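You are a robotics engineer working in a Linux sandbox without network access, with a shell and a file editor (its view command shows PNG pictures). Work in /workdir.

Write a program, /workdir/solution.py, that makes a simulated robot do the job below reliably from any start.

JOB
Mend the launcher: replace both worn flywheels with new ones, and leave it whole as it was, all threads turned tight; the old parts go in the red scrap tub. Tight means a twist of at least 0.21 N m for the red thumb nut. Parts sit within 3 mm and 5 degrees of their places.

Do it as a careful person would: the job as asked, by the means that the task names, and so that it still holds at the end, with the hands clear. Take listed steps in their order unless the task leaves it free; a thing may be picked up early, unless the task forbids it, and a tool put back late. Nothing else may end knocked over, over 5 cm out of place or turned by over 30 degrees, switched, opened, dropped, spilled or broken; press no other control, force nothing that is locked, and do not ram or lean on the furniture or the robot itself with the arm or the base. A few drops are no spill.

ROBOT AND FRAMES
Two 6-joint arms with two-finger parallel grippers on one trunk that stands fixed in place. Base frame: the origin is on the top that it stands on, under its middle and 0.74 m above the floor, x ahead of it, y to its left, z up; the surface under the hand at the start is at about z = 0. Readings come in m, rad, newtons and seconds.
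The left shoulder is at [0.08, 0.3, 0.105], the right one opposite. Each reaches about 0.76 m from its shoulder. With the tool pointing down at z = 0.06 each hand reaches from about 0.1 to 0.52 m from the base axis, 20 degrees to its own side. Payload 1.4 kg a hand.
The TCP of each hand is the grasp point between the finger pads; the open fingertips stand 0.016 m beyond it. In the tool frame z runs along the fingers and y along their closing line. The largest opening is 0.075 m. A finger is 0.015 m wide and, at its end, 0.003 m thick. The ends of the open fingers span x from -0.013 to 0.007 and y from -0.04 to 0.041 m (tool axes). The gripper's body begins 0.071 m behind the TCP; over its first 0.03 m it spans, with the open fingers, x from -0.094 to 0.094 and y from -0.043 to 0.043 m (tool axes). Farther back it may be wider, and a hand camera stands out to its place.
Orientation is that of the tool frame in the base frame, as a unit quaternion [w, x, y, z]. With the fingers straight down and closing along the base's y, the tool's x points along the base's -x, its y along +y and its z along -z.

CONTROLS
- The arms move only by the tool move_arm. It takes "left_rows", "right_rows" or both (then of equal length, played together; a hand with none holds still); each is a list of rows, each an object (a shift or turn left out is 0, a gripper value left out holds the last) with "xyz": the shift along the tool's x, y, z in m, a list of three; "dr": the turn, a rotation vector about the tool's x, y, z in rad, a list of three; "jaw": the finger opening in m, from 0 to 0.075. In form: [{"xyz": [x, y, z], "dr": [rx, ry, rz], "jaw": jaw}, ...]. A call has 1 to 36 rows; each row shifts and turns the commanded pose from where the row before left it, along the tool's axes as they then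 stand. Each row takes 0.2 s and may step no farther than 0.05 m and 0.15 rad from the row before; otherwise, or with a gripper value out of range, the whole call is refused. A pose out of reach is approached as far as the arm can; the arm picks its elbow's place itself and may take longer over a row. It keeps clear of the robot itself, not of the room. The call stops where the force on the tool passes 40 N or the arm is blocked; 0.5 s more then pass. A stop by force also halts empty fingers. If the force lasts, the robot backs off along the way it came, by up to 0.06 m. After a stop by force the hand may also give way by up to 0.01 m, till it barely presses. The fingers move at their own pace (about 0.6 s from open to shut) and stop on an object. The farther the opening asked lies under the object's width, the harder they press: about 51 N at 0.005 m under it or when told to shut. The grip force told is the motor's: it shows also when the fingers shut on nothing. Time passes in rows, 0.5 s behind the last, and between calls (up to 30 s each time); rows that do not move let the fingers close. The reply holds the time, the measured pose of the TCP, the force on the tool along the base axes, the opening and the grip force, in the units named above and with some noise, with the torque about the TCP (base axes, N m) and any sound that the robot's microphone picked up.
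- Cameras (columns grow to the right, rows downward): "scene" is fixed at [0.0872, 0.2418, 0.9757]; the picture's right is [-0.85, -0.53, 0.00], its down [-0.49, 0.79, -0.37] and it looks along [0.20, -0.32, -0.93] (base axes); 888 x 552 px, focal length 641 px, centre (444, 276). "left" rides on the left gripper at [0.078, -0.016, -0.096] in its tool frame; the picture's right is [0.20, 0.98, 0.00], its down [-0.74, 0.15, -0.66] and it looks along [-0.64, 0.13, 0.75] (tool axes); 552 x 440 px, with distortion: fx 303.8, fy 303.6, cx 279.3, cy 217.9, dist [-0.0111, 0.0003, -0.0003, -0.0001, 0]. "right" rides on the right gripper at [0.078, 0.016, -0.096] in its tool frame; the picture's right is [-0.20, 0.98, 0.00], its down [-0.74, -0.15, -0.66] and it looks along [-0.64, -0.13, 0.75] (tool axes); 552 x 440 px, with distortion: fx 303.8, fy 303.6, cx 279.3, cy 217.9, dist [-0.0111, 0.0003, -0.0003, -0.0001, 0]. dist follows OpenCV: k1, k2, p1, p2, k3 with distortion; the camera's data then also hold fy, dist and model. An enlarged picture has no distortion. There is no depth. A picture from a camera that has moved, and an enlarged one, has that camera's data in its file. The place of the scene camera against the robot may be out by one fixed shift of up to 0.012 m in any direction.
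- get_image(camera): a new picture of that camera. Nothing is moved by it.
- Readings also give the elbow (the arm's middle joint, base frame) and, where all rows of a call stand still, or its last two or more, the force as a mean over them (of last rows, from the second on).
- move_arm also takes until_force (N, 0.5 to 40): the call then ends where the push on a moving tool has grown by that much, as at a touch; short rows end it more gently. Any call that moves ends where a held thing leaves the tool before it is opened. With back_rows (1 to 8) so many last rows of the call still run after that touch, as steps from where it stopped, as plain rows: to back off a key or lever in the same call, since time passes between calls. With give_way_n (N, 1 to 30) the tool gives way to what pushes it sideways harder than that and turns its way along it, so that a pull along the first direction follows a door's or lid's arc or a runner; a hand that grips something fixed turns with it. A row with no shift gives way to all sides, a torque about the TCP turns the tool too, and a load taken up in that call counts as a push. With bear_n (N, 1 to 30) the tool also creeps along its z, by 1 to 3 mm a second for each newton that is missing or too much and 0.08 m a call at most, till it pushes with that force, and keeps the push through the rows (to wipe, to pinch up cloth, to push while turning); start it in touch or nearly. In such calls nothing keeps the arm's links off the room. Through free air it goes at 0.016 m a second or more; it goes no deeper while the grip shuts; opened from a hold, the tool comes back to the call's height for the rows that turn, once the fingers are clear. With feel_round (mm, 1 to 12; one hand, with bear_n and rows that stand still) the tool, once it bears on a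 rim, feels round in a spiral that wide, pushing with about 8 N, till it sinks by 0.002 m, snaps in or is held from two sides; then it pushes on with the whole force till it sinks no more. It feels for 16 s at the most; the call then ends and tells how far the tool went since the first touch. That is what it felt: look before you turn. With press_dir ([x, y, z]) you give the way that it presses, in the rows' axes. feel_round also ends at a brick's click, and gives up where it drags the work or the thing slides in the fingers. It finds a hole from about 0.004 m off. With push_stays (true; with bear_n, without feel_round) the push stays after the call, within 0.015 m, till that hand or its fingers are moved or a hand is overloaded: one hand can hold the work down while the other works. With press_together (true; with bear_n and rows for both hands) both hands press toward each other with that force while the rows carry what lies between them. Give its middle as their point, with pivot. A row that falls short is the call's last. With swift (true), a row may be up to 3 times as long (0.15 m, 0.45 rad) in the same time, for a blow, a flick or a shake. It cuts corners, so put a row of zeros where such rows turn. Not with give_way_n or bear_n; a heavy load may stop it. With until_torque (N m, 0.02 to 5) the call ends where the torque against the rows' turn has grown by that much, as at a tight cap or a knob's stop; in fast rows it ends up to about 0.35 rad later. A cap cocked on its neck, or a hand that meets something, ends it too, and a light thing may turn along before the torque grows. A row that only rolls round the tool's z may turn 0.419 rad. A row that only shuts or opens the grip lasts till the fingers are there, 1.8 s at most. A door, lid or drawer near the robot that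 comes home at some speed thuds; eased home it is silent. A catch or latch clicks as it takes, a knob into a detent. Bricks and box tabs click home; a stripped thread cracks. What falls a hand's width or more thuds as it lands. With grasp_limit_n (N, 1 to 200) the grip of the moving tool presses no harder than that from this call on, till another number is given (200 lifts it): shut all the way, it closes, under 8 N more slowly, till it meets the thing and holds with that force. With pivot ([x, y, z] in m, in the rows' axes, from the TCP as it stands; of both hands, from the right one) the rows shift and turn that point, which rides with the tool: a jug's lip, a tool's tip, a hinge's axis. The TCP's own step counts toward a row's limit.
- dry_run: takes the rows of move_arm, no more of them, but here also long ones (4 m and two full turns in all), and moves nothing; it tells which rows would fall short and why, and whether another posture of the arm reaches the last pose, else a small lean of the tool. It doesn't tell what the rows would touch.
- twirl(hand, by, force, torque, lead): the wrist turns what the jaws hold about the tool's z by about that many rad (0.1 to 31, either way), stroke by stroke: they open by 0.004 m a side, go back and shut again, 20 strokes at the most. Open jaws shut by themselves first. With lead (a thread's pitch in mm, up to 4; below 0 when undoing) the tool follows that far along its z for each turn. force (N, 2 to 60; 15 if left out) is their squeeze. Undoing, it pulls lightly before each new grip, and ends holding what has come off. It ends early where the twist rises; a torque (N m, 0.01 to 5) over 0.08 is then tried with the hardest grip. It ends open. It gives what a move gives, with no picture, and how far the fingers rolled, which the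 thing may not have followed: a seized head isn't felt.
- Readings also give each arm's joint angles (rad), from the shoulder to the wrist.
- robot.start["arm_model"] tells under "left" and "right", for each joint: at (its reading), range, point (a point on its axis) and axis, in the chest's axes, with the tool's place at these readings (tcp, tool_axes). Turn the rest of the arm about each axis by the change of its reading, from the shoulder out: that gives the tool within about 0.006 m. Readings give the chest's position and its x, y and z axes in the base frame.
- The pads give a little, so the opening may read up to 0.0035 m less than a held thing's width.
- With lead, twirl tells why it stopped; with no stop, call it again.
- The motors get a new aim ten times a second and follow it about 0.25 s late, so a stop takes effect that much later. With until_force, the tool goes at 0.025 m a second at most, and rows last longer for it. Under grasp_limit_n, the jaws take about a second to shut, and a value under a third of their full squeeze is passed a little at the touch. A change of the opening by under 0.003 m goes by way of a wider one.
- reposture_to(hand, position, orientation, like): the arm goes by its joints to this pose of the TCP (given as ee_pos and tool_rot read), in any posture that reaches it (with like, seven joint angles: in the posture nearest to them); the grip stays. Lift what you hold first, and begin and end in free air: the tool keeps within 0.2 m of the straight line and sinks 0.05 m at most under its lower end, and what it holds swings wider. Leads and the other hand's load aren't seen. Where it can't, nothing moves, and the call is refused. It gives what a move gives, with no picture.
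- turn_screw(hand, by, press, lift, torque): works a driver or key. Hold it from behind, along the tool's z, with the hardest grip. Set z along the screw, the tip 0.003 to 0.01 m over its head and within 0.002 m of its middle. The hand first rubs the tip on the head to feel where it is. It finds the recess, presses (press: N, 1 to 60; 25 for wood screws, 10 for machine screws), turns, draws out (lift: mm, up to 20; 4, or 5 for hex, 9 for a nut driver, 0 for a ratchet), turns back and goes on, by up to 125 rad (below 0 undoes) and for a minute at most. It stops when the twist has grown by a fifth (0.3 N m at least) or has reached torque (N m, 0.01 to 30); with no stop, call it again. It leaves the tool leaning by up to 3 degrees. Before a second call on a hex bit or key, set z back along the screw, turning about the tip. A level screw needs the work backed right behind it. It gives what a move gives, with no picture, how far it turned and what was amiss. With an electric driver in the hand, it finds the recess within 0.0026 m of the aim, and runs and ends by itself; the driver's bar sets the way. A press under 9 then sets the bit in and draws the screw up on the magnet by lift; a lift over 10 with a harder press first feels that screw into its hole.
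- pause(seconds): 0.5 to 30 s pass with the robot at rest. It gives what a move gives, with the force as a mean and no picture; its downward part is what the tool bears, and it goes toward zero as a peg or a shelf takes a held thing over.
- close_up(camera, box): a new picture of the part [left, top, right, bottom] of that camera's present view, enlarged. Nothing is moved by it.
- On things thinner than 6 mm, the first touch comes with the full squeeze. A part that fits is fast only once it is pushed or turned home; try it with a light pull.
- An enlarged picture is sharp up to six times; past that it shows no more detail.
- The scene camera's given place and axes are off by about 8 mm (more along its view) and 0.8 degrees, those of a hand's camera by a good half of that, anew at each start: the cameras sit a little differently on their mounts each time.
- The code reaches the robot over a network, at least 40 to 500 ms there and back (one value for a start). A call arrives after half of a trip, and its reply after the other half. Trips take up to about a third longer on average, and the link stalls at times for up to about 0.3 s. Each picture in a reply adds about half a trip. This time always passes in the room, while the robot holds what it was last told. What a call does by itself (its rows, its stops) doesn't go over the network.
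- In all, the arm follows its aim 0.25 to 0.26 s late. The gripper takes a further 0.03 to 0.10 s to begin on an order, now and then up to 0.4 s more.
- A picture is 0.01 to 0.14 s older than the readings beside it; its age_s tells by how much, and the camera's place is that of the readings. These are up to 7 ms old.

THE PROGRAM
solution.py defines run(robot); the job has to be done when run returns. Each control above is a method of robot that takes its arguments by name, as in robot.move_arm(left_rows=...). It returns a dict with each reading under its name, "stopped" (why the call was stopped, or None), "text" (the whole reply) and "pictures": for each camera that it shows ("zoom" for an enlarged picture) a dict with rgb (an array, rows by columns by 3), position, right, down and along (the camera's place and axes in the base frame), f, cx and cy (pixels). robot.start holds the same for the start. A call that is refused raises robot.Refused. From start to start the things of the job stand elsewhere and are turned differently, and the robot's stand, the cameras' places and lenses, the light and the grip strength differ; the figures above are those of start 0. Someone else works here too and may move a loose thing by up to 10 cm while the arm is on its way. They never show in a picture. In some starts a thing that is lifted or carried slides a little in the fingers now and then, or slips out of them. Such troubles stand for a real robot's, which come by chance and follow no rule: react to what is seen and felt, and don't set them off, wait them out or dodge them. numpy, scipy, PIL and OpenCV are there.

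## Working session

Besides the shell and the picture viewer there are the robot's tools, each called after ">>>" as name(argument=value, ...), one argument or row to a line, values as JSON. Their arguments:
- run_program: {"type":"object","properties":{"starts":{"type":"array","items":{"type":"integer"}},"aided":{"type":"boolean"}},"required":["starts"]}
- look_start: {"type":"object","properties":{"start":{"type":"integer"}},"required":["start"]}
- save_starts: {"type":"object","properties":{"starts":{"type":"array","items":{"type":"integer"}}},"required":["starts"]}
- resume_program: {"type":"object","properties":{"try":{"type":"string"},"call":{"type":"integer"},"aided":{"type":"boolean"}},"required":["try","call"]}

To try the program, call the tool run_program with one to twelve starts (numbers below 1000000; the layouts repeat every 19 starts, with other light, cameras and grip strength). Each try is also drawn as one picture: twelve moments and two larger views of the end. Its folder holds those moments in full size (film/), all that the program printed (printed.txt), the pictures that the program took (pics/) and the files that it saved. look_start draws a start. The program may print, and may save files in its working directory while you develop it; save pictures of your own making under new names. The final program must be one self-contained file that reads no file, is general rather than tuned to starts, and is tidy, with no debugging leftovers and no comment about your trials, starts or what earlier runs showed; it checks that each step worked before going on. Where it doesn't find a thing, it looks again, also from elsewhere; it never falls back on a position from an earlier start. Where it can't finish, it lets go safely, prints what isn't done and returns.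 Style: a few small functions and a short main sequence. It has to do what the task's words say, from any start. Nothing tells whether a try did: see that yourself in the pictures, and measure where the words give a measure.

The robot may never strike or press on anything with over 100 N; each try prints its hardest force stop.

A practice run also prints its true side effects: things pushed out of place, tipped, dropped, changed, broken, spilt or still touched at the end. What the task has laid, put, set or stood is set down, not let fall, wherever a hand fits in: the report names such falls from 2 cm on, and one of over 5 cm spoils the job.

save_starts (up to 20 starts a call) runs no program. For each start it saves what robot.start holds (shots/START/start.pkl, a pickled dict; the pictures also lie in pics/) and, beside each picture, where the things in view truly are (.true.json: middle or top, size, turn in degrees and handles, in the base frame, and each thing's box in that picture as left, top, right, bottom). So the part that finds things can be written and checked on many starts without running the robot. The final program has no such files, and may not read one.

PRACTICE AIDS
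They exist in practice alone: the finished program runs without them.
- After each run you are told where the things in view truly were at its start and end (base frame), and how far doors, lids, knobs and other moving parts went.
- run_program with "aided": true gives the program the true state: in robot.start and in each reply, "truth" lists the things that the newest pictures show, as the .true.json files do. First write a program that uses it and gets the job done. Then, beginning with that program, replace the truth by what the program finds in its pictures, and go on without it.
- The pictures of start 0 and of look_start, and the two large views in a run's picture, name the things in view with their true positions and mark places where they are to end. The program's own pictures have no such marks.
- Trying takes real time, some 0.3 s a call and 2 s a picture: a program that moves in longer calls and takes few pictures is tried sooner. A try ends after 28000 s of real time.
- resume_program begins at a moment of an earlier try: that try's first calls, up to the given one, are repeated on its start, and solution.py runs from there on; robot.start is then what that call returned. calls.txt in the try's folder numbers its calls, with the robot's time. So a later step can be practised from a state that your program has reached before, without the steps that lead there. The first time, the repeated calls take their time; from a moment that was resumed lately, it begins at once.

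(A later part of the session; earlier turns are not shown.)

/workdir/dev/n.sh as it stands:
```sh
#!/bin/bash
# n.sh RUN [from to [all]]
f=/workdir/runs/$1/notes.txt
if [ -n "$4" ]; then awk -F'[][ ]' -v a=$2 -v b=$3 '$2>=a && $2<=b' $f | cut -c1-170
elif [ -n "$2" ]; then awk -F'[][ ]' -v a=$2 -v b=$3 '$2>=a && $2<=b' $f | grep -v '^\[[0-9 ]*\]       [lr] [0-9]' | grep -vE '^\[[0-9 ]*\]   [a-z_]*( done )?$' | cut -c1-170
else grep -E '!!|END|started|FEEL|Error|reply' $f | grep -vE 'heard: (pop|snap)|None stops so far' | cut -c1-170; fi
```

```bash
cd /workdir; dev/n.sh 037_start62 104 114 all | cut -c1-200; echo; dev/n.sh 037_start62 151 179 all | cut -c1-200; echo; dev/n.sh 037_start70 209 219 all | cut -c1-200; ls runs/037_start62/film
```

```text
[104 271]     locate thumb nut r104 37/40,37/40 sd=2.0 at [ 170.33 -125.55   -1.24] yaw -33.7 d=[ 0.33 -0.55 -0.69]
[104 271]   let_go done <thumb 174 -126 7 y-41 t0>
[104 271]   set_down done 
[104 271]   turn_up
[104 271]   plan thumb nut at [ 170.33 -125.55    2.76] right tilt 0.7 relay False
[104 271]   pick
[105 273]       r 1 at [ 167.9 -122.    76.9] miss [0. 0. 0.] [0. 0. 0.] f [-0.6  0.   1.2] m 0.0 w 74.6 g 0.2
[107 285]       r 28 at [ 165.1 -120.6   71.1] miss [ 0.2 -1.3 -1.5] [-0.3  0.2  0. ] f [0.3 0.5 1. ] m -0.01 w 74.6 g 0.0
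[108 285]     locate thumb nut r108 37/58,37/58 sd=0.8 at [ 169.63 -126.29    3.47] yaw -33.4 d=[-0.7  -0.73  0.71]
[109 287]       r 1 at [ 165.2 -121.3   70.7] miss [0. 0. 0.] [0. 0. 0.] f [-0.5  0.9  0.7] m 0.02 w 47.6 g 0.0
[110 289]       r 5 at [ 164.7 -123.    44.9] miss [-0.1  0.4 -2.6] [-0.1  0.1 -0. ] f [-0.7 -0.9  1. ] m 0.01 w 47.6 g 0.0
[111 289]     locate thumb nut r111 43/67,42/66 sd=0.7 at [ 169.31 -126.07    3.71] yaw -33.6 d=[-0.32  0.22  0.23]
[112 291]       reply None right hand out of reach, approached as far as the arm can: row 1 (row 1: the arm would meet the robot's body; short by 0.014 m and 0.0 rad)
[112 291]       r 5 at [ 164.7 -123.    44.9] miss [ -0.1   0.4 -24.6] [-0.1  0.1 -0.1] f [-0.3 -0.2  0.9] m 0.03 w 47.6 g 0.1
[112 291] !! tip trouble the right hand does not get to its place
[112 291]   make_safe
[113 293]       r 2 at [ 165.1 -123.8   43.7] miss [-0.4  0.8  1.3] [ 0.2 -0.1 -0. ] f [ 0.3 -0.8  0.4] m 0.01 w 59.7 g 0.0
[114 294]       r 3 at [ 165.  -123.7   80.7] miss [-0.3  0.7  4.3] [1.1 0.  0.1] f [-0.4 -0.3 -1.3] m 0.02 w 74.6 g 0.0
[114 294]   make_safe done 
[114 294]   turn_up
[114 294]   plan thumb nut at [ 169.31 -126.07    3.71] left tilt 0.7 relay False

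[151 386]     locate thumb nut r151 28/47,28/47 sd=2.2 at [ 167.99 -133.34    0.73] yaw 166.0 d=[-2.01 -8.34  0.09]
[151 386]   let_go done <thumb 170 -133 15 y76 t90>
[151 386]   set_down done 
[151 386]   turn_up done 
[151 386]   turn_up
[151 386]   plan thumb nut at [ 167.99 -133.34    0.73] left tilt 0.7 relay False
[153 397]       r 21 at [ 184.1 -456.4  188.2] miss [ 0.2 -0.2  1.8] [-0.2 -0.  -0.4] f [ 0.2  1.1 -0.1] m -0.02 w 75.0 g 0.0
[153 397]   pick
[154 398]       l 1 at [182.6 456.4 189.8] miss [0. 0. 0.] [0. 0. 0.] f [ 0.1 -0.2 -0.8] m 0.04 w 74.8 g 0.1
[156 410]       l 27 at [ 162.8 -133.7   77.4] miss [-0.8  1.9 -3.9] [ 0.6 -0.2 -0.5] f [-0.2 -0.7  1.4] m 0.04 w 74.8 g 0.0
[157 410]     locate thumb nut l157 28/33,27/32 sd=1.6 at [ 167.54 -135.12    1.34] yaw 165.6 d=[-0.44 -1.79  0.61]
[158 413]       l 1 at [ 162.8 -134.1   76.4] miss [0. 0. 0.] [0. 0. 0.] f [-0.3 -0.7  0.9] m 0.0 w 47.8 g 0.1
[159 415]       l 5 at [ 161.6 -133.8   47.5] miss [-0.1  0.2 -1.3] [ 0.3  0.1 -0.3] f [-0.5 -1.   0.8] m 0.0 w 47.8 g 0.1
[160 415]     locate thumb nut l160 25/39,27/39 sd=1.5 at [ 167.47 -135.54    1.39] yaw 165.9 d=[-0.07 -0.42  0.05]
[161 418]       l 5 at [ 162.1 -133.4   25.5] miss [-0.6 -0.2 -1.3] [-0.  -0.1  0.1] f [-0.3 -0.1  0.8] m 0.02 w 47.8 g 0.2
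[162 419]       l 1 at [ 161.6 -133.5   25.1] miss [0. 0. 0.] [0. 0. 0.] f [-0.1  2.   1.3] m -0.05 w 28.1 g 50.3
[163 420]       l 2 at [ 161.8 -132.1   54.7] miss [-0.3 -1.5  6.5] [-0.9  0.2  0.3] f [ 0.5  0.6 -1.4] m 0.0 w 28.1 g 50.3
[163 420]   pick done <thumb 170 -132 43 y76 t90>
[163 420]   set_down
[164 427]       l 28 at [ 161.5 -121.    78.5] miss [ 1.7 -0.1 -3.3] [ 0.1 -0.1  0.6] f [ 0.5  0.2 -1.1] m -0.02 w 28.1 g 50.5
[165 427]     load thumb nut 15/29 shift [0. 0. 0.] turn [-0.  0. -0.]
[166 430]       l 5 at [ 163.4 -121.5   36. ] miss [-0.2  0.3 -0.8] [-0.  0.  0.] f [-0.6  0.2  0.6] m 0.0 w 28.1 g 49.7
[167 432]       l 6 at [ 164.7 -124.7   16.4] miss [-1.5  3.6 -7.1] [ 1.   0.2 -0.2] f [-0.3  1.5  3. ] m 0.02 w 28.1 g 50.1
[167 432]   let_go
[168 434]       l 2 at [ 164.6 -123.8   16.7] miss [-1.4  2.7 -0.4] [ 0.7  0.5 -0.2] f [0.3 1.2 0. ] m -0.02 w 38.9 g 0.2
[169 435]       l 3 at [ 164.  -118.7   50.2] miss [-0.8 -2.5  6.2] [-0.9  0.1 -0.1] f [ 0.8  1.8 -2.2] m -0.04 w 75.0 g 0.0
[170 437]       l 5 at [ 163.4 -121.1   72.6] miss [-0.2  0.  -2.4] [ 0.1 -0.  -0. ] f [-0.6 -1.3  1. ] m -0.04 w 75.0 g 0.0
[171 437]     locate thumb nut l171 37/53,35/53 sd=3.1 at [ 170.68 -128.7    -1.13] yaw -29.5 d=[ 0.68 -3.7  -2.28]
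[172 440]       l 4 at [ 189.5 -135.5  102.1] miss [-0.2 -0.5 -1.9] [ 0.3  0.1 -0.2] f [-0.2 -1.6  2.2] m -0.01 w 75.0 g 0.0
[173 440]     locate thumb nut l173 0/0 sd=None at [ 170.68 -128.7    -1.13] yaw -29.5 d=[0. 0. 0.]
[174 443]       l 5 at [ 131.4 -182.3   91.6] miss [-2.8  0.4 -1.4] [ 0.3 -0.3 -0.1] f [-1.4 -1.3  2.5] m -0.03 w 75.0 g 0.0
[175 443]     locate thumb nut l175 35/56,36/57 sd=3.1 at [ 171.07 -128.14   -1.4 ] yaw -29.2 d=[ 0.39  0.57 -0.27]
[176 447]       reply stopped in row 12 (left hand): the force on the tool passed its limit at 40 N (the readings are from after the stop); the commanded pose is now the 
[176 447] !! tip trouble the left hand was stopped (stopped in row 12 (left hand): the force on the tool passed its limit at 40 N (the readings are from after the stop); 
[176 447]   make_safe
[177 448]       l 2 at [195.5 -60.1 135.1] miss [ 0.5  0.2 -0. ] [ 0.1 -0.   0.1] f [-0.2  1.1  0.3] m -0.03 w 75.0 g 0.1
[178 450]       l 3 at [195.7 -60.5 170.9] miss [0.3 0.6 4.1] [-0.4  0.   0.1] f [ 0.5  0.8 -1.6] m 0.02 w 75.0 g 0.0
[178 450]   make_safe done <thumb 174 -127 7 y-46 t180>
[179 450] !! TIPPED 2 <red t [224. 187. 115.] -89.0 0> <red t [ 174. -127.    7.] -46.0 180>
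[179 450] MOVE 2 _done thumb nut  real 511
[179 450]   survey

[209 420]       r 10 at [ 182.4 -455.1  189.2] miss [ 2.  -1.5  0.8] [-0.1 -0.3 -0.2] f [-0.6  1.5 -2.2] m 0.05 w 75.1 g 0.1
[209 420]   survey done 
[209 420] !! FIND thumb nut True posture 2 {0: 46, 1: 10, 2: 110} [200. -22.  -5.] -85 0 None
[209 420]   turn_up
[209 420]   plan thumb nut at [200.12 -22.23  -4.96] left tilt 0.7 relay False
[209 420]   pick
[210 450]       l 1 at [185.5 456.4 190. ] miss [0. 0. 0.] [0. 0. 0.] f [ 0.2 -0.4  0.7] m 0.0 w 75.1 g 0.0
[212 462]       l 26 at [193.5 -22.8  67. ] miss [ 0.5  1.3 -5.1] [ 0.4 -0.3 -0.4] f [0.4 0.  1.2] m 0.01 w 75.1 g 0.1
[213 462]     locate thumb nut l213 61/61,62/62 sd=0.8 at [198.53 -28.83  -1.58] yaw -84.9 d=[-1.59 -6.6   3.38]
[214 463]       l 1 at [193.5 -22.8  65.4] miss [0. 0. 0.] [0. 0. 0.] f [-0.3  0.   1.4] m 0.01 w 48.1 g 0.1
[215 464]       l 5 at [193.1 -28.3  37.8] miss [-0.7  0.3 -0.5] [ 0.3  0.1 -0.2] f [ 0.1 -0.8  0.3] m 0.01 w 48.1 g 0.1
[216 464]     locate thumb nut l216 74/74,74/74 sd=0.5 at [197.91 -28.92  -0.07] yaw -84.0 d=[-0.62 -0.09  1.51]
[217 465]       reply None left hand out of reach, approached as far as the arm can: row 1 (row 1: the arm would meet the robot's body; short by 0.006 m and 0.0 rad)
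[217 465]       l 5 at [192.6 -27.9  31.4] miss [ -0.2  -0.2 -16.2] [ 0.4  0.1 -0. ] f [-0.6  1.7  1.9] m -0.03 w 48.1 g 0.0
[217 465] !! Trying again: the left hand does not get to its place.
[217 465]   make_safe
[218 467]       l 2 at [193.  -27.6  30.2] miss [-0.5 -0.3  1.2] [-0.4  0.1 -0. ] f [ 0.4 -0.2 -0.5] m 0.03 w 59.9 g 0.0
[219 468]       l 3 at [193.2 -26.5  67. ] miss [-0.6 -1.4  4.4] [-1.   0.3  0. ] f [-0.3  0.5 -0.8] m -0.02 w 75.1 g 0.0
[219 468]   make_safe done 
[219 468]   turn_up
[219 468]   plan thumb nut at [197.91 -28.92  -0.07] right tilt 0.7 relay False
00_0s.png
01_26s.png
02_68s.png
03_118s.png
04_161s.png
05_200s.png
06_281s.png
07_358s.png
08_456s.png
09_589s.png
10_853s.png
11_970s.png
```

View /workdir/runs/037_start62/film.png

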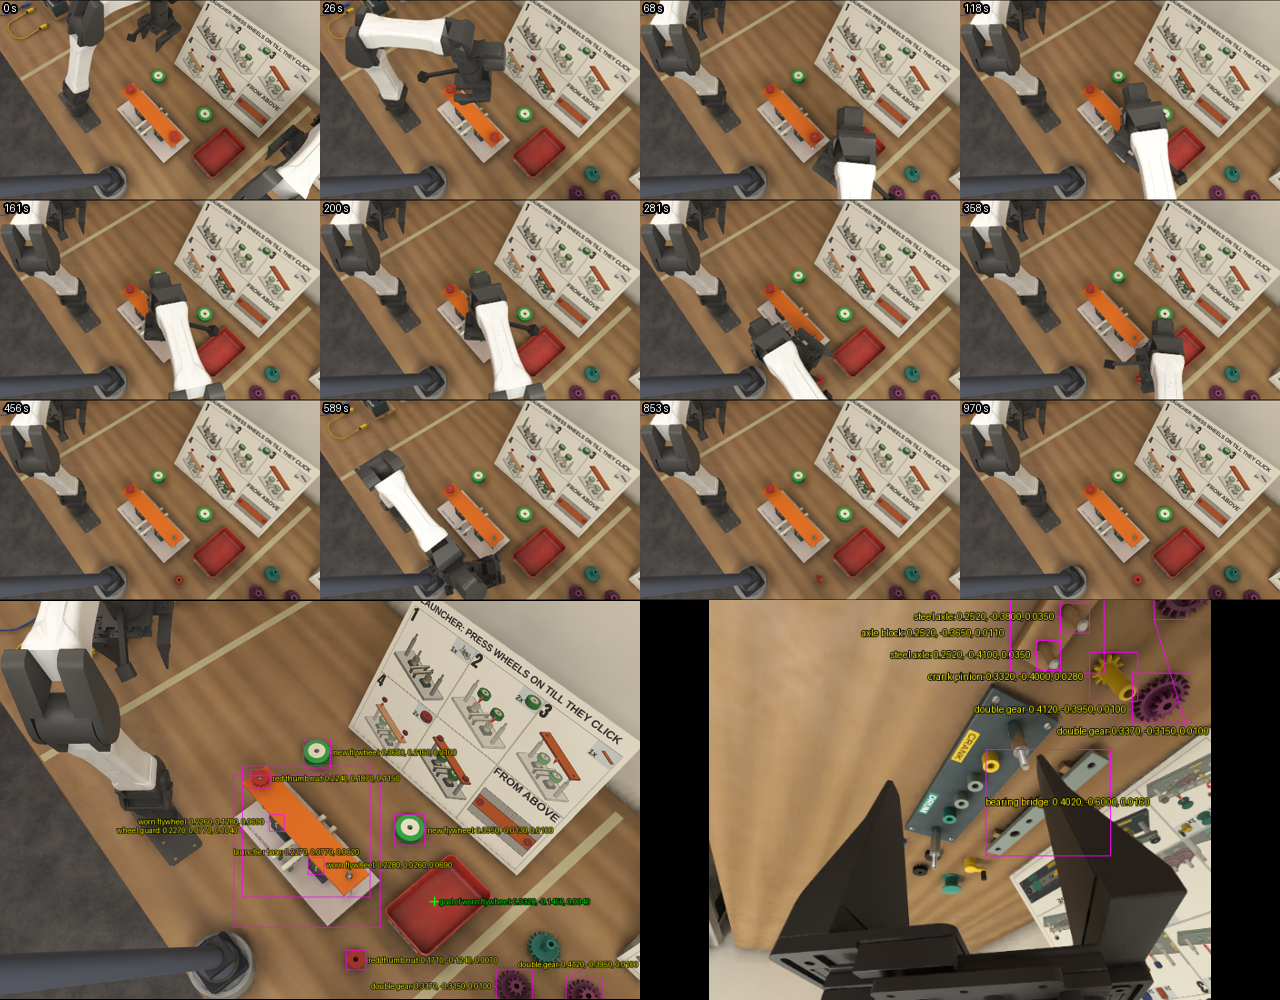

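```bash
cd /workdir; ls src dev exp; wc -l src/*; cat dev/build.sh
```

```text
dev:
base.py
build.sh
bund.py
col.py
col2.py
collect.py
cov.py
debug.py
dims.py
e1.py
e10.py
e11.py
e12.py
e2.py
e3.py
e4.py
e5.py
e6.py
e7.py
e8.py
e9.py
ed.py
fing.pkl
fing.py
fit1.pkl
hist.py
kin.py
layouts.py
lib0.py
lib1.py
lib2.py
m18.py
m18b.py
mont.py
n.sh
p1.py
t1.py
t2.py
t3.py
t4.py
t5.py
u1.py
v1.py
v2.py
v3.py
v4.py
v5.py
v6.py
v7.py
vis0.py
w1.py
w2.py
w3.py
xs.py

exp:
drops.py
drops2.py
e1.py
e2.py
e3.py
e4.py
e5.py
t1.py
t2.py
tip.py

src:
a_geometry.py
b_things.py
c_vision.py
d_hand.py
e_bench.py
f_plan.py
g_moves.py
h_handling.py
i_job.py
  155 src/a_geometry.py
  125 src/b_things.py
  223 src/c_vision.py
  150 src/d_hand.py
  251 src/e_bench.py
  101 src/f_plan.py
  122 src/g_moves.py
  209 src/h_handling.py
  143 src/i_job.py
 1479 total
#!/bin/bash
cd /workdir
if [ "$1" = final ]; then cat src/*.py > solution.py; else cat src/*.py dev/debug.py $1 > solution.py; fi
python3 -m pyflakes solution.py 2>/dev/null; python3 -c "import ast;ast.parse(open('solution.py').read())"; wc -l solution.py
```

```bash
cd /workdir; cat src/a_*.py src/b_*.py src/c_*.py
```

```text
"""Mend the launcher: nuts and guard off, worn wheels to the tub, new wheels on, guard and nuts back.

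Poses are 4x4 matrices in the base frame; lengths are in m, angles in rad.
"""
from collections import namedtuple
from contextlib import suppress

import cv2
import numpy as np
from scipy.spatial.transform import Rotation

UP = np.array([0.0, 0.0, 1.0])


class Trouble(Exception):
    """A step did not work, and may be tried again."""


class Stopped(Trouble):
    """A move ended early."""


class GiveUp(Exception):
    """The job cannot be finished."""


# ---------------------------------------------------------------- poses

def pose(place=(0, 0, 0), turn=(0, 0, 0)):
    """The pose(s) with this place and rotation vector."""
    place, turn = np.broadcast_arrays(np.asarray(place, float), np.asarray(turn, float))
    T = np.tile(np.eye(4), place.shape[:-1] + (1, 1))
    T[..., :3, :3] = Rotation.from_rotvec(turn.reshape(-1, 3).copy()).as_matrix().reshape(turn.shape + (3,))
    T[..., :3, 3] = place
    return T


def framed(place, axes):
    return pose(place, Rotation.from_matrix(np.transpose(axes)).as_rotvec())


def twist(T):
    """Place and rotation vector of a pose as one 6-vector."""
    return np.r_[T[:3, 3], Rotation.from_matrix(T[:3, :3]).as_rotvec()]


def inv(T):
    return np.linalg.inv(T)


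def turned(by):
    """The pose(s) turned about the vertical."""
    return pose(turn=np.multiply.outer(by, UP))


def rotate(T, v):
    return np.einsum("...ij,...j->...i", T[..., :3, :3], v)


def apply(T, points):
    return rotate(T, points) + T[..., :3, 3]


def adjoint(T):
    """Carries a small twist from the frame T to the frame that T is given in."""
    R = T[:3, :3]
    return np.block([[R, np.cross(T[:3, 3], R.T).T], [np.zeros((3, 3)), R]])


def about(point, turn):
    return pose(point, turn) @ pose(-np.asarray(point))


def raised(T, height):
    return pose(np.multiply.outer(height, UP)) @ T


def heading(T):
    return np.arctan2(T[..., 1, 0], T[..., 0, 0])


def upright(T):
    return pose(T[..., :3, 3]) @ turned(heading(T))


def levelled(T):
    """The pose(s) T, set upright where they lean by no more than an error of measurement."""
    return np.where(T[..., 2:3, 2:3] > np.cos(0.09), upright(T), T)


def apart(A, B):
    """The level distance between two poses."""
    return np.linalg.norm(A[..., :2, 3] - B[..., :2, 3], axis=-1)


def spread(*sigmas):
    return np.diag(np.square(sigmas))


def angle(axis, u, v):
    """The turn about a unit axis that takes u toward v."""
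    return np.arctan2(np.cross(u, v) @ axis, np.sum(u * v, -1) - (u @ axis) * (v @ axis))


def between(A, B, step, swing):
    """Evenly spaced poses after A up to B."""
    d = twist(inv(A) @ B)
    n = int(np.ceil(max(np.linalg.norm(d[:3]) / step, np.linalg.norm(d[3:]) / swing, 1e-6)))
    parts = np.outer(np.arange(1, n + 1) / n, d)
    return A @ pose(parts[:, :3], parts[:, 3:])


# ---------------------------------------------------------------- arm kinematics

class Arm:
    """Base turn, three parallel hinges and two wrist joints whose axes cross."""
    JOINTS = [0, 1, 3, 4, 5, 6]
    MARGIN = np.array([0.05, 0.05, 0.05, 0.06, 0.1, 0.08])
    LEAST_BEND = 0.55

    def __init__(self, start, side):
        model, chest = start["arm_model"][side], np.array(start["chest position"])
        self.at, limits, points, axes = (np.array(model[k])[self.JOINTS] for k in ("at", "range", "point", "axis"))
        self.low, self.high = limits[:, 0] + self.MARGIN, limits[:, 1] - self.MARGIN
        self.low[2] = self.LEAST_BEND
        self.points, self.axes = points + chest, axes / np.linalg.norm(axes, axis=1)[:, None]
        self.tool = framed(model["tcp"] + chest, model["tool_axes"])
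        self.wrist = self.points[5] + self.axes[5] * ((self.points[4] - self.points[5]) @ self.axes[5])

    def turn(self, joint, by):
        return about(self.points[joint], np.multiply.outer(by, self.axes[joint]))

    def forward(self, q):
        T = self.tool
        for joint in reversed(range(6)):
            T = self.turn(joint, q[..., joint] - self.at[joint]) @ T
        return T

    def inverse(self, T):
        """Joint angles for the tool pose(s) T, elbow up; the elbow is straight where T is too far."""
        (base, shoulder, elbow, hinge), (up, across, _, _, sway, roll) = self.points[:4], self.axes
        G = T @ inv(self.tool)
        q0 = angle(up, np.cross(across, UP), apply(G, self.wrist) - base)
        G = self.turn(0, -q0) @ G
        aim = rotate(G, roll)
        lean = np.arcsin(np.clip(aim @ across, -1, 1)) - np.arcsin(roll @ across)
        q4 = lean * np.sign(np.cross(sway, roll) @ across)
        pitch = angle(across, rotate(self.turn(4, q4), roll), aim)
        q5 = angle(roll, across, rotate(self.turn(4, -q4) @ self.turn(1, -pitch) @ G, across))
        span = apply(G, self.wrist) + rotate(self.turn(1, pitch), hinge - self.wrist) - shoulder
        upper, fore = elbow - shoulder, hinge - elbow
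        bend = (np.sum(span ** 2, -1) - upper @ upper - fore @ fore) / (2 * np.linalg.norm(upper) * np.linalg.norm(fore))
        q2 = np.arccos(np.clip(bend, -1, 1)) - angle(across, upper, fore)
        q1 = angle(across, apply(self.turn(2, q2), hinge) - shoulder, span)
        return self.at + np.stack([q0, q1, q2, pitch - q1 - q2, q4, q5], -1)


# ---------------------------------------------------------------- shapes

# A convex piece, with the colours inside and outside its outline; one without colours only hides others.
# A face is a drum on the end of another, and shows only from the side that it points to.
Part = namedtuple("Part", "points inside outside weight face", defaults=("", "", 1.0, False))
# Seen from above: half length, half width, corner radius and height of the outline, and bands of
# (colours, from, to) by their distance from that outline, below 0 inside it.
Pattern = namedtuple("Pattern", "length width corner height bands")
# Width between the pads, height of their touch, its distance beyond the TCP, and the way from the pin's top to the seat.
Grip = namedtuple("Grip", "width height depth entry")
# A thing in one posture. If it lies over, lying is the pose of its upright frame in this one.
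Kind = namedtuple("Kind", "name parts pattern grip lying", defaults=(None, None))


def block(length, width, low, high, x=0.0, y=0.0):
    return np.array([[x + i * length, y + j * width, z] for i in (-1, 1) for j in (-1, 1) for z in (low, high)])


def ring(radius, height, x=0.0):
    a = np.linspace(0, 2 * np.pi, 60, endpoint=False)
    return np.c_[x + radius * np.cos(a), radius * np.sin(a), np.full(60, height)]


def drum(radius, start, end, x=0.0):
    return np.vstack([ring(radius, start, x), ring(radius, end, x)])


def rounded(length, width, corner, height):
    return np.vstack([ring(corner, 0)[::3] + c for c in block(length - corner, width - corner, height, height)[::2]])


def is_round(kind):
    return kind.pattern.length == kind.pattern.width


def is_on_rim(kind):
    return kind.pattern.length < kind.pattern.width


def laid(kind, lying, pattern, grip_height):
    parts = [part._replace(points=apply(lying, part.points)) for part in kind.parts]
    return Kind(kind.name, parts, pattern, kind.grip._replace(height=grip_height, depth=0.01), lying)


def on_rim(kind, middle, half):
    """A round thing standing on its rim, which reaches by half to either side of the height middle."""
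    radius, bands = kind.pattern.width, kind.pattern.bands
    pattern = Pattern(half, radius, 0, 1.3 * radius, [(bands[0][0], -half, 0), bands[-1]])
    return laid(kind, pose(radius * UP, [0, np.pi / 2, 0]) @ pose(-middle * UP), pattern, radius)


def flywheel(name, colour, hub_edge, tyre_edge, weight):
    parts = [Part(drum(0.0167, 0.0201, 0.0202), *hub_edge, weight, True),
             Part(drum(0.0167, -0.0001, -0.0002), *hub_edge, weight, True),
             Part(np.vstack([drum(0.026, 0.0013, 0.0187), drum(0.0247, 0, 0.02)]), *tyre_edge, weight)]
    bands = [(colour, -0.009, -0.001), ("light paler", -0.021, -0.012), ("wood light red", 0.01, 0.018)]
    return Kind(name, parts, Pattern(0.026, 0.026, 0.026, 0.02, bands), Grip(0.052, 0.012, 0.008, 0.034))


STUD, SHAFT = 0.11, 0.051
STUD_TOP, SHAFT_TOP = 0.124, 0.093
PITCH, THREAD = 0.00125, 0.0075

NEW = flywheel("new flywheel", "green", ("light wood dark", "green"), ("green", "wood light dark red orange"), 1.0)
WORN = flywheel("worn flywheel", "dark dimmer", ("paler", "dimmer"), ("dark light", "wood red orange paler"), 0.3)
NUT = Kind("thumb nut", [Part(drum(0.008, 0.004, 0), "orange dark", "red", 0.3, True),
                         Part(drum(0.01465, 0.004, 0.0139), "red", "orange wood light dark", 0.3)],
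           Pattern(0.015, 0.015, 0.015, 0.011, [("red", -0.01, -0.002), ("orange wood light dark", 0.007, 0.013)]),
           Grip(0.03, 0.011, 0.01, 0.016))
GUARD = Kind("guard", [Part(block(0.1278, 0.0258, 0.0002, 0.0078), "orange", "wood light")],
             Pattern(0.128, 0.026, 0, 0.006, [("orange red", -0.026, -0.003), ("wood light dark", 0.006, 0.016)]),
             Grip(0.052, 0.005, 0.0125, 0.024))
TUB = Kind("scrap tub", [Part(np.vstack([rounded(0.0795, 0.0495, 0.0125, 0.035), rounded(0.0745, 0.045, 0.008, 0)]),
                              "red orange", "wood light dark", 0.3)],
           Pattern(0.08, 0.05, 0.01, 0.02, [("red", -0.016, -0.002), ("wood light dark", 0.014, 0.026)]))
TUB_WALLS = [block(0.08, 0.003, 0, 0.035, y=y) for y in (-0.047, 0.047)] + \
            [block(0.003, 0.05, 0, 0.035, x=x) for x in (-0.077, 0.077)]
LAUNCHER = Kind("launcher",
                [Part(drum(0.004, 0.1, STUD_TOP, x)) for x in (-STUD, STUD)] +
                [Part(drum(0.008, 0.012, 0.1, x)) for x in (-STUD, STUD)] +
                [Part(drum(0.004, 0.059, SHAFT_TOP, x)) for x in (-SHAFT, SHAFT)] +
                [Part(drum(0.021, 0.012, 0.058, x)) for x in (-SHAFT, SHAFT)] +
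                [Part(block(0.005, 0.064, 0.012, 0.048, x)) for x in (-0.013, 0.013)] +
                [Part(block(0.1296, 0.0594, 0.012, 0.012), "light", "wood")],
                Pattern(0.13, 0.06, 0, 0.012, [("light", -0.018, -0.002), ("wood", 0.008, 0.018)]))

# The postures that a thing may fall into, each a quarter turn on from the one before.
POSTURES = {
    GUARD.name: [GUARD],
    NEW.name: [NEW, on_rim(NEW, 0.01, 0.01)],
    WORN.name: [WORN, on_rim(WORN, 0.01, 0.01)],
    NUT.name: [NUT, on_rim(NUT, 0.009, 0.005), laid(NUT, pose(0.014 * UP, [0, np.pi, 0]), NUT.pattern, 0.009)],
}

# The edges of both fingers that the left hand's camera sees, with the jaws shut (tool frame).
FINGER_EDGES = np.array([
    [[5.91, -21.58, -46.04], [5.57, -7.82, -12.4], [5.57, -2.81, 15.58], [2.29, -0.83, 18.31],
     [-10.19, 0.13, 10.66], [-59.26, -2.94, -45.61]],
    [[-48.69, 1.78, -33.37], [-7.26, -0.43, 13.91], [4.31, 0.01, 15.35], [5.69, 2.38, 15.34],
     [5.94, 7.07, -12.46], [6.25, 19.63, -43.32]]]) / 1000


def underside(kind):
    length, width = kind.pattern[:2]
    if is_round(kind):
        return ring(width, 0)[::2]
    return np.array([[x, y, 0] for x in np.linspace(-length, length, 27) for y in (-width, 0, width)])


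def finger_edges(side, opening):
    edges = FINGER_EDGES + np.multiply.outer([[-opening / 2], [opening / 2]], [0, 1, 0])
    return edges if side == "left" else edges[::-1, ::-1] * [1, -1, 1]


def hand_points(opening):
    """Points on the fingers and under the gripper's body (tool frame)."""
    points = [[x, y, -0.066] for x in np.linspace(-0.094, 0.094, 13) for y in np.linspace(-0.055, 0.055, 7)]
    for z in (0.016, 0.008, 0.0, -0.01, -0.02, -0.032, -0.046):
        back = np.interp(z, [-0.046, 0.016], [-0.059, -0.007])
        thick = np.interp(z, [-0.046, -0.012, 0.016], [0.022, 0.008, 0.003])
        points += [[x, side * (opening / 2 + y), z] for x in np.linspace(back, 0.006, int(2.5 - back / 0.01))
                   for y in (0, thick) for side in (-1, 1)]
    return np.array(points)


# ---------------------------------------------------------------- pictures

Fit = namedtuple("Fit", "pose weight good shown")
UPPER_ROWS = 200


def wood_colour(pictures):
    """The table's colour as one camera shows it."""
    rgb = np.concatenate([p["rgb"][:UPPER_ROWS:4, ::4].reshape(-1, 3) for p in pictures]) + 1.0
    warm, yellow = np.log(rgb[:, :2] / rgb[:, 1:]).T
    return np.median(rgb[(abs(warm - 0.28) < 0.2) & (abs(yellow - 0.38) < 0.18)], 0)


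def sample(image, pixels):
    pixels = pixels.astype(np.float32)
    return cv2.remap(image, pixels[..., 0], pixels[..., 1], cv2.INTER_LINEAR)


def across(pixels, normals, offsets):
    """Rows of pixels along the normals of an edge."""
    return pixels[:, None] + offsets[..., None] * normals[:, None]


def in_front(points, near=0.02):
    """A convex piece, cut off just before the lens."""
    kept, cut = points[points[:, 2] > near, None], points[points[:, 2] <= near]
    ends = kept + (cut - kept) * (near - kept[..., 2:]) / (cut - kept)[..., 2:]
    return np.vstack([kept[:, 0], ends.reshape(-1, 3)])


def faces_lens(face):
    return (face[60] - face[0]) @ face[0] < 0


class View:
    """A picture sorted into colours, with its lens. Points are given in the camera's frame."""

    def __init__(self, picture, wood):
        self.focal = np.array([picture["f"], picture.get("fy", picture["f"])])
        self.centre = np.array([picture["cx"], picture["cy"]]) - 0.5
        self.dist = picture.get("dist", np.zeros(5))
        self.image = picture["rgb"].astype(np.float32)
        r, g, b = cv2.split(cv2.GaussianBlur(self.image, (0, 0), 0.7) * np.float32([130, 95, 62] / wood) + 5)
        warm, yellow, self.brightness = np.log(r / g), np.log(g / b), np.log(r + g + b)
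        tint, relief = warm + yellow, self.brightness - cv2.GaussianBlur(self.brightness, (0, 0), 4)
        vivid = (warm > 0.3) & (warm > 0.17 + 0.6 * yellow) | (warm > 0.36) & (tint > 1)
        plain = (abs(warm - 0.15) < 0.35) & (abs(yellow - 0.25) < 0.37) & ~vivid
        self.colours = {
            "orange": vivid & (yellow > 0.55 * warm),
            "red": vivid & (yellow <= 0.55 * warm) & (yellow > -0.05),
            "green": (warm < -0.25) & (yellow > 0.3),
            "wood": plain & (tint >= 0.41) & (tint <= 1) & (r > 60),
            "light": plain & (tint < 0.41) & (g > 82),
        }
        self.colours["dark"] = (warm < 0.55) & ~np.any(list(self.colours.values()), 0)
        self.colours.update(paler=relief > 0.04, dimmer=relief < -0.04)
        self.hidden = np.zeros(r.shape, np.uint8)

    def mask(self, colours, hidden):
        return (np.any([self.colours[name] for name in colours.split()], 0) & (hidden == 0)).astype(np.float32)

    def pixels(self, points):
        x, y = np.moveaxis(points[..., :2] / np.maximum(points[..., 2:], 0.002), -1, 0)
        (k1, k2, p1, p2, k3), rr = self.dist, np.minimum(x * x + y * y, 3)
        k = 1 + rr * (k1 + rr * (k2 + rr * k3))
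        bent = [x * k + 2 * p1 * x * y + p2 * (rr + 2 * x * x), y * k + p1 * (rr + 2 * y * y) + 2 * p2 * x * y]
        return np.clip(np.stack(bent, -1) * self.focal + self.centre, -9000, 9000)

    def cover(self, hidden, points, margin=3):
        """Marks what a convex piece hides."""
        points = in_front(points)
        if len(points):
            hull = cv2.convexHull(self.pixels(points).astype(np.int32))
            cv2.fillConvexPoly(hidden, hull, 1)
            cv2.polylines(hidden, [hull], True, 1, 2 * margin + 1)

    def cover_fingers(self, fingers):
        for finger in fingers:
            edge = self.pixels(finger)
            (left, top), (right, low) = edge[0] + [-60, 60], edge[-1] + 60
            shape = np.vstack([edge, [[right, low], [right, 999], [left, 999], [left, top]]]).astype(np.int32)
            cv2.fillPoly(self.hidden, [shape], 1)
            cv2.polylines(self.hidden, [shape], True, 1, 5)
        self.hidden[int(self.centre[1] + 0.38 * self.focal[1]):] = 1

    def outline(self, points, hidden):
        """Points, pixels and outward normals along the visible outline of a convex piece."""
        points = in_front(points)
        if len(points) < 3:
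            return np.zeros((0, 3)), np.zeros((0, 2)), np.zeros((0, 2))
        rays = points / points[:, 2:]
        order = cv2.convexHull(np.float32(1000 * rays[:, :2]), returnPoints=False)[:, 0]
        order = np.r_[order, order[0]]
        sides = np.diff(rays[order, :2], axis=0)
        lengths = np.linalg.norm(sides, axis=1) + 1e-12
        run = np.r_[0, np.cumsum(lengths)]
        marks = np.arange(2, run[-1] * self.focal[0], 4) / self.focal[0]
        side = np.searchsorted(run, marks) - 1
        x, y, nearness = (np.interp(marks, run, v[order]) for v in (rays[:, 0], rays[:, 1], 1 / points[:, 2]))
        edge = np.c_[x, y, np.ones_like(x)] / nearness[:, None]
        pixels, normals = self.pixels(edge), (sides[:, ::-1] * [1, -1] / lengths[:, None])[side]
        shown = ((pixels > 3) & (pixels < np.array(hidden.shape[::-1]) - 4)).all(1)
        shown[shown] = hidden[tuple(pixels[shown].astype(int).T[::-1])] == 0
        return edge[shown], pixels[shown], normals[shown]

    def sharpen(self, pixels, normals):
        """Moves pixels along their normals to the middle of the change of colour there."""
        for _ in range(2):
            colours = sample(self.image, across(pixels, normals, np.arange(-3, 3.1, 0.5)))
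            inner, outer = colours[:, :2].mean(1, keepdims=True), colours[:, -2:].mean(1, keepdims=True)
            share = ((colours - outer) * (inner - outer)).sum(2) / (((inner - outer) ** 2).sum(2) + 1e-6)
            pixels = pixels + normals * np.clip(6.5 * (np.clip(share, -0.2, 1.2).mean(1) - 0.5), -1.5, 1.5)[:, None]
        return pixels

    def borders(self, part, pixels, normals, reach):
        """Where the part's inside colour meets its outside colour near each pixel, and whether it does."""
        offsets, n = np.arange(-reach - 4.0, reach + 5), 2 * reach + 1
        inner, outer = (sample(self.mask(colours, self.hidden), across(pixels, normals, offsets))
                        for colours in (part.inside, part.outside))
        score = sum(inner[:, k:k + n] for k in (0, 1, 2)) * sum(outer[:, k:k + n] for k in (6, 7, 8)) / 9
        best = (score + 0.1 * (inner[:, 3:3 + n] + outer[:, 5:5 + n]) - 0.3 * abs(offsets[4:-4]) / (reach + 3)).argmax(1)
        return self.sharpen(pixels + (best - reach)[:, None] * normals, normals), score[range(len(best)), best] > 0.6

    def align(self, T, prior, doubt, points, pixels, normals, weights, reach):
        """Robust least squares for the pose T that lays points on edges; doubt is the prior's covariance."""
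        firm = inv(doubt)
        for step in range(6):
            seen = apply(T, points)
            miss = ((self.pixels(seen) - pixels) * normals).sum(1)
            slope = normals * self.focal / seen[:, 2:]
            slope = np.c_[slope, -(slope * seen[:, :2]).sum(1) / seen[:, 2]] @ T[:3, :3]
            J, scale = np.c_[slope, np.cross(points, slope)], max(0.6, reach / (3 + step))
            weighted = J.T * weights / (1 + (miss / scale) ** 2) ** 2 / max(1, scale) ** 2
            change = -np.linalg.solve(weighted @ J + firm, weighted @ miss + firm @ twist(inv(prior) @ T))
            T = T @ pose(change[:3], change[3:])
        return T, weighted @ J, int((abs(miss) < 1.2).sum())

    def fit(self, parts, prior, doubt, start=None, reaches=(20, 10, 5, 3)):
        """Fits the outlines of a thing's parts, upper ones first, to the picture."""
        result = Fit(prior if start is None else start, np.zeros((6, 6)), 0, 0)
        for reach in reaches:
            T, hidden, matches, shown = result.pose, self.hidden.copy(), [], 0
            for part in parts:
                points = apply(T, part.points)
                if part.face and not faces_lens(points):
                    continue
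                edge, pixels, normals = self.outline(points, hidden)
                self.cover(hidden, points)
                if part.inside and len(edge):
                    pixels, found = self.borders(part, pixels, normals, reach)
                    matches.append([v[found] for v in (apply(inv(T), edge), pixels, normals,
                                                       np.full(len(edge), part.weight))])
                    shown += len(edge)
            if not matches:
                return result._replace(good=0, shown=0)
            result = Fit(*self.align(T, prior, doubt, *map(np.concatenate, zip(*matches)), reach), shown)
        return result

    def support(self, parts, fit):
        """How well the picture bears a fit out: by its outlines, and by the colour of a face that should show."""
        score = max(0, fit.good - 0.5 * fit.shown)
        for part in parts:
            points = apply(fit.pose, part.points)
            if part.face and faces_lens(points):
                inner = self.pixels(0.75 * points[60:] + 0.25 * points[60:].mean(0))
                score *= 0.2 + 2.2 * sample(self.mask(part.inside, self.hidden), inner[None]).mean()
        return score

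    def fit_mount(self, given, fingers):
        """The camera's true pose in the tool frame, from where it sees the fingers."""
        def edge_points(T):
            ends = zip(fingers[:, :-1].reshape(-1, 3), fingers[:, 1:].reshape(-1, 3))
            points, normals = [], []
            for a, b in ends:
                dx, dy = self.pixels(apply(T, b)) - self.pixels(apply(T, a))
                n = int(np.clip(np.hypot(dx, dy) / 4, 2, 12))
                points += list(np.linspace(a, b, n + 2)[1:-1])
                normals += [np.array([dy, -dx]) / np.hypot(dx, dy)] * n
            return np.array(points), np.array(normals)

        def contrast(pixels, step):
            return sample(self.brightness, pixels + step) - sample(self.brightness, pixels - step)

        prior = inv(given)
        points, normals = edge_points(prior)
        shifts = np.mgrid[-9:9.1:0.6, -9:9.1:0.6, -15:15.1:1.2].reshape(3, -1).T / 1000
        score = np.clip(contrast(self.pixels(apply(prior, points) + shifts[:, None]), 2 * normals), -0.5, 0.5).mean(1)
        T = pose(shifts[score.argmax()]) @ prior
        doubt = adjoint(given) @ spread(0.003, 0.003, 0.005, 0.005, 0.005, 0.005) @ adjoint(given).T
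        for reach in (4, 3, 2):
            pixels, offsets = self.pixels(apply(T, points)), np.arange(-reach, reach + 0.1, 0.5)
            steps = contrast(across(pixels, normals, offsets), 1.5 * normals[:, None])
            pixels, found = self.sharpen(pixels + offsets[steps.argmax(1), None] * normals, normals), steps.max(1) > 0.15
            T, _, _ = self.align(T, prior, doubt, points[found], pixels[found], normals[found], 8.0, reach)
        return inv(T)

    def from_above(self, camera, cells, colours, hidden):
        """At each of a level grid of cells: 1 where it shows these colours, -1 where others, 0 where unseen."""
        offsets = cells - camera[:3, 3]
        steep = np.linalg.norm(offsets[..., :2], axis=-1) < -2.4 * offsets[..., 2]
        signs = 2 * self.mask(colours, hidden) - (hidden == 0)
        return sample(signs, self.pixels(offsets @ camera[:3, :3])) * steep

    def spot(self, camera, pattern, base, cells, wanted):
        """Score and place of the best match of a pattern that stands at height base on one of the wanted cells."""
        cell = cells[1, 0, 0] - cells[0, 0, 0]
        maps = [self.from_above(camera, cells + (base + pattern.height) * UP, colours, self.hidden)
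                for colours, _, _ in pattern.bands]
        half = int((max(pattern.length, pattern.width) + 0.03) / cell)
        grid, best = np.moveaxis(np.mgrid[-half:half + 1, -half:half + 1] * cell, 0, -1), (0.0, None)
        if (maps[0] > 0.5).sum() < 10:
            return best
        for yaw in [0] if pattern.length == pattern.width else np.radians(range(0, 180, 5)):
            beyond = abs(grid @ turned(yaw)[:2, :2]) - [pattern.length, pattern.width] + pattern.corner
            distance = np.linalg.norm(np.maximum(beyond, 0), axis=-1) + np.minimum(beyond.max(-1), 0) - pattern.corner
            kernels = [(distance >= low) & (distance <= high) for _, low, high in pattern.bands]
            scores = [cv2.filter2D(m, -1, k / k.sum(), borderType=cv2.BORDER_CONSTANT) for m, k in zip(maps, kernels)]
            score = (np.min(scores, 0) + np.mean(scores, 0)) / 2 * wanted
            if score.max() > best[0]:
                best = score.max(), pose(cells.reshape(-1, 3)[score.argmax()] + base * UP, yaw * UP)
        return best
```

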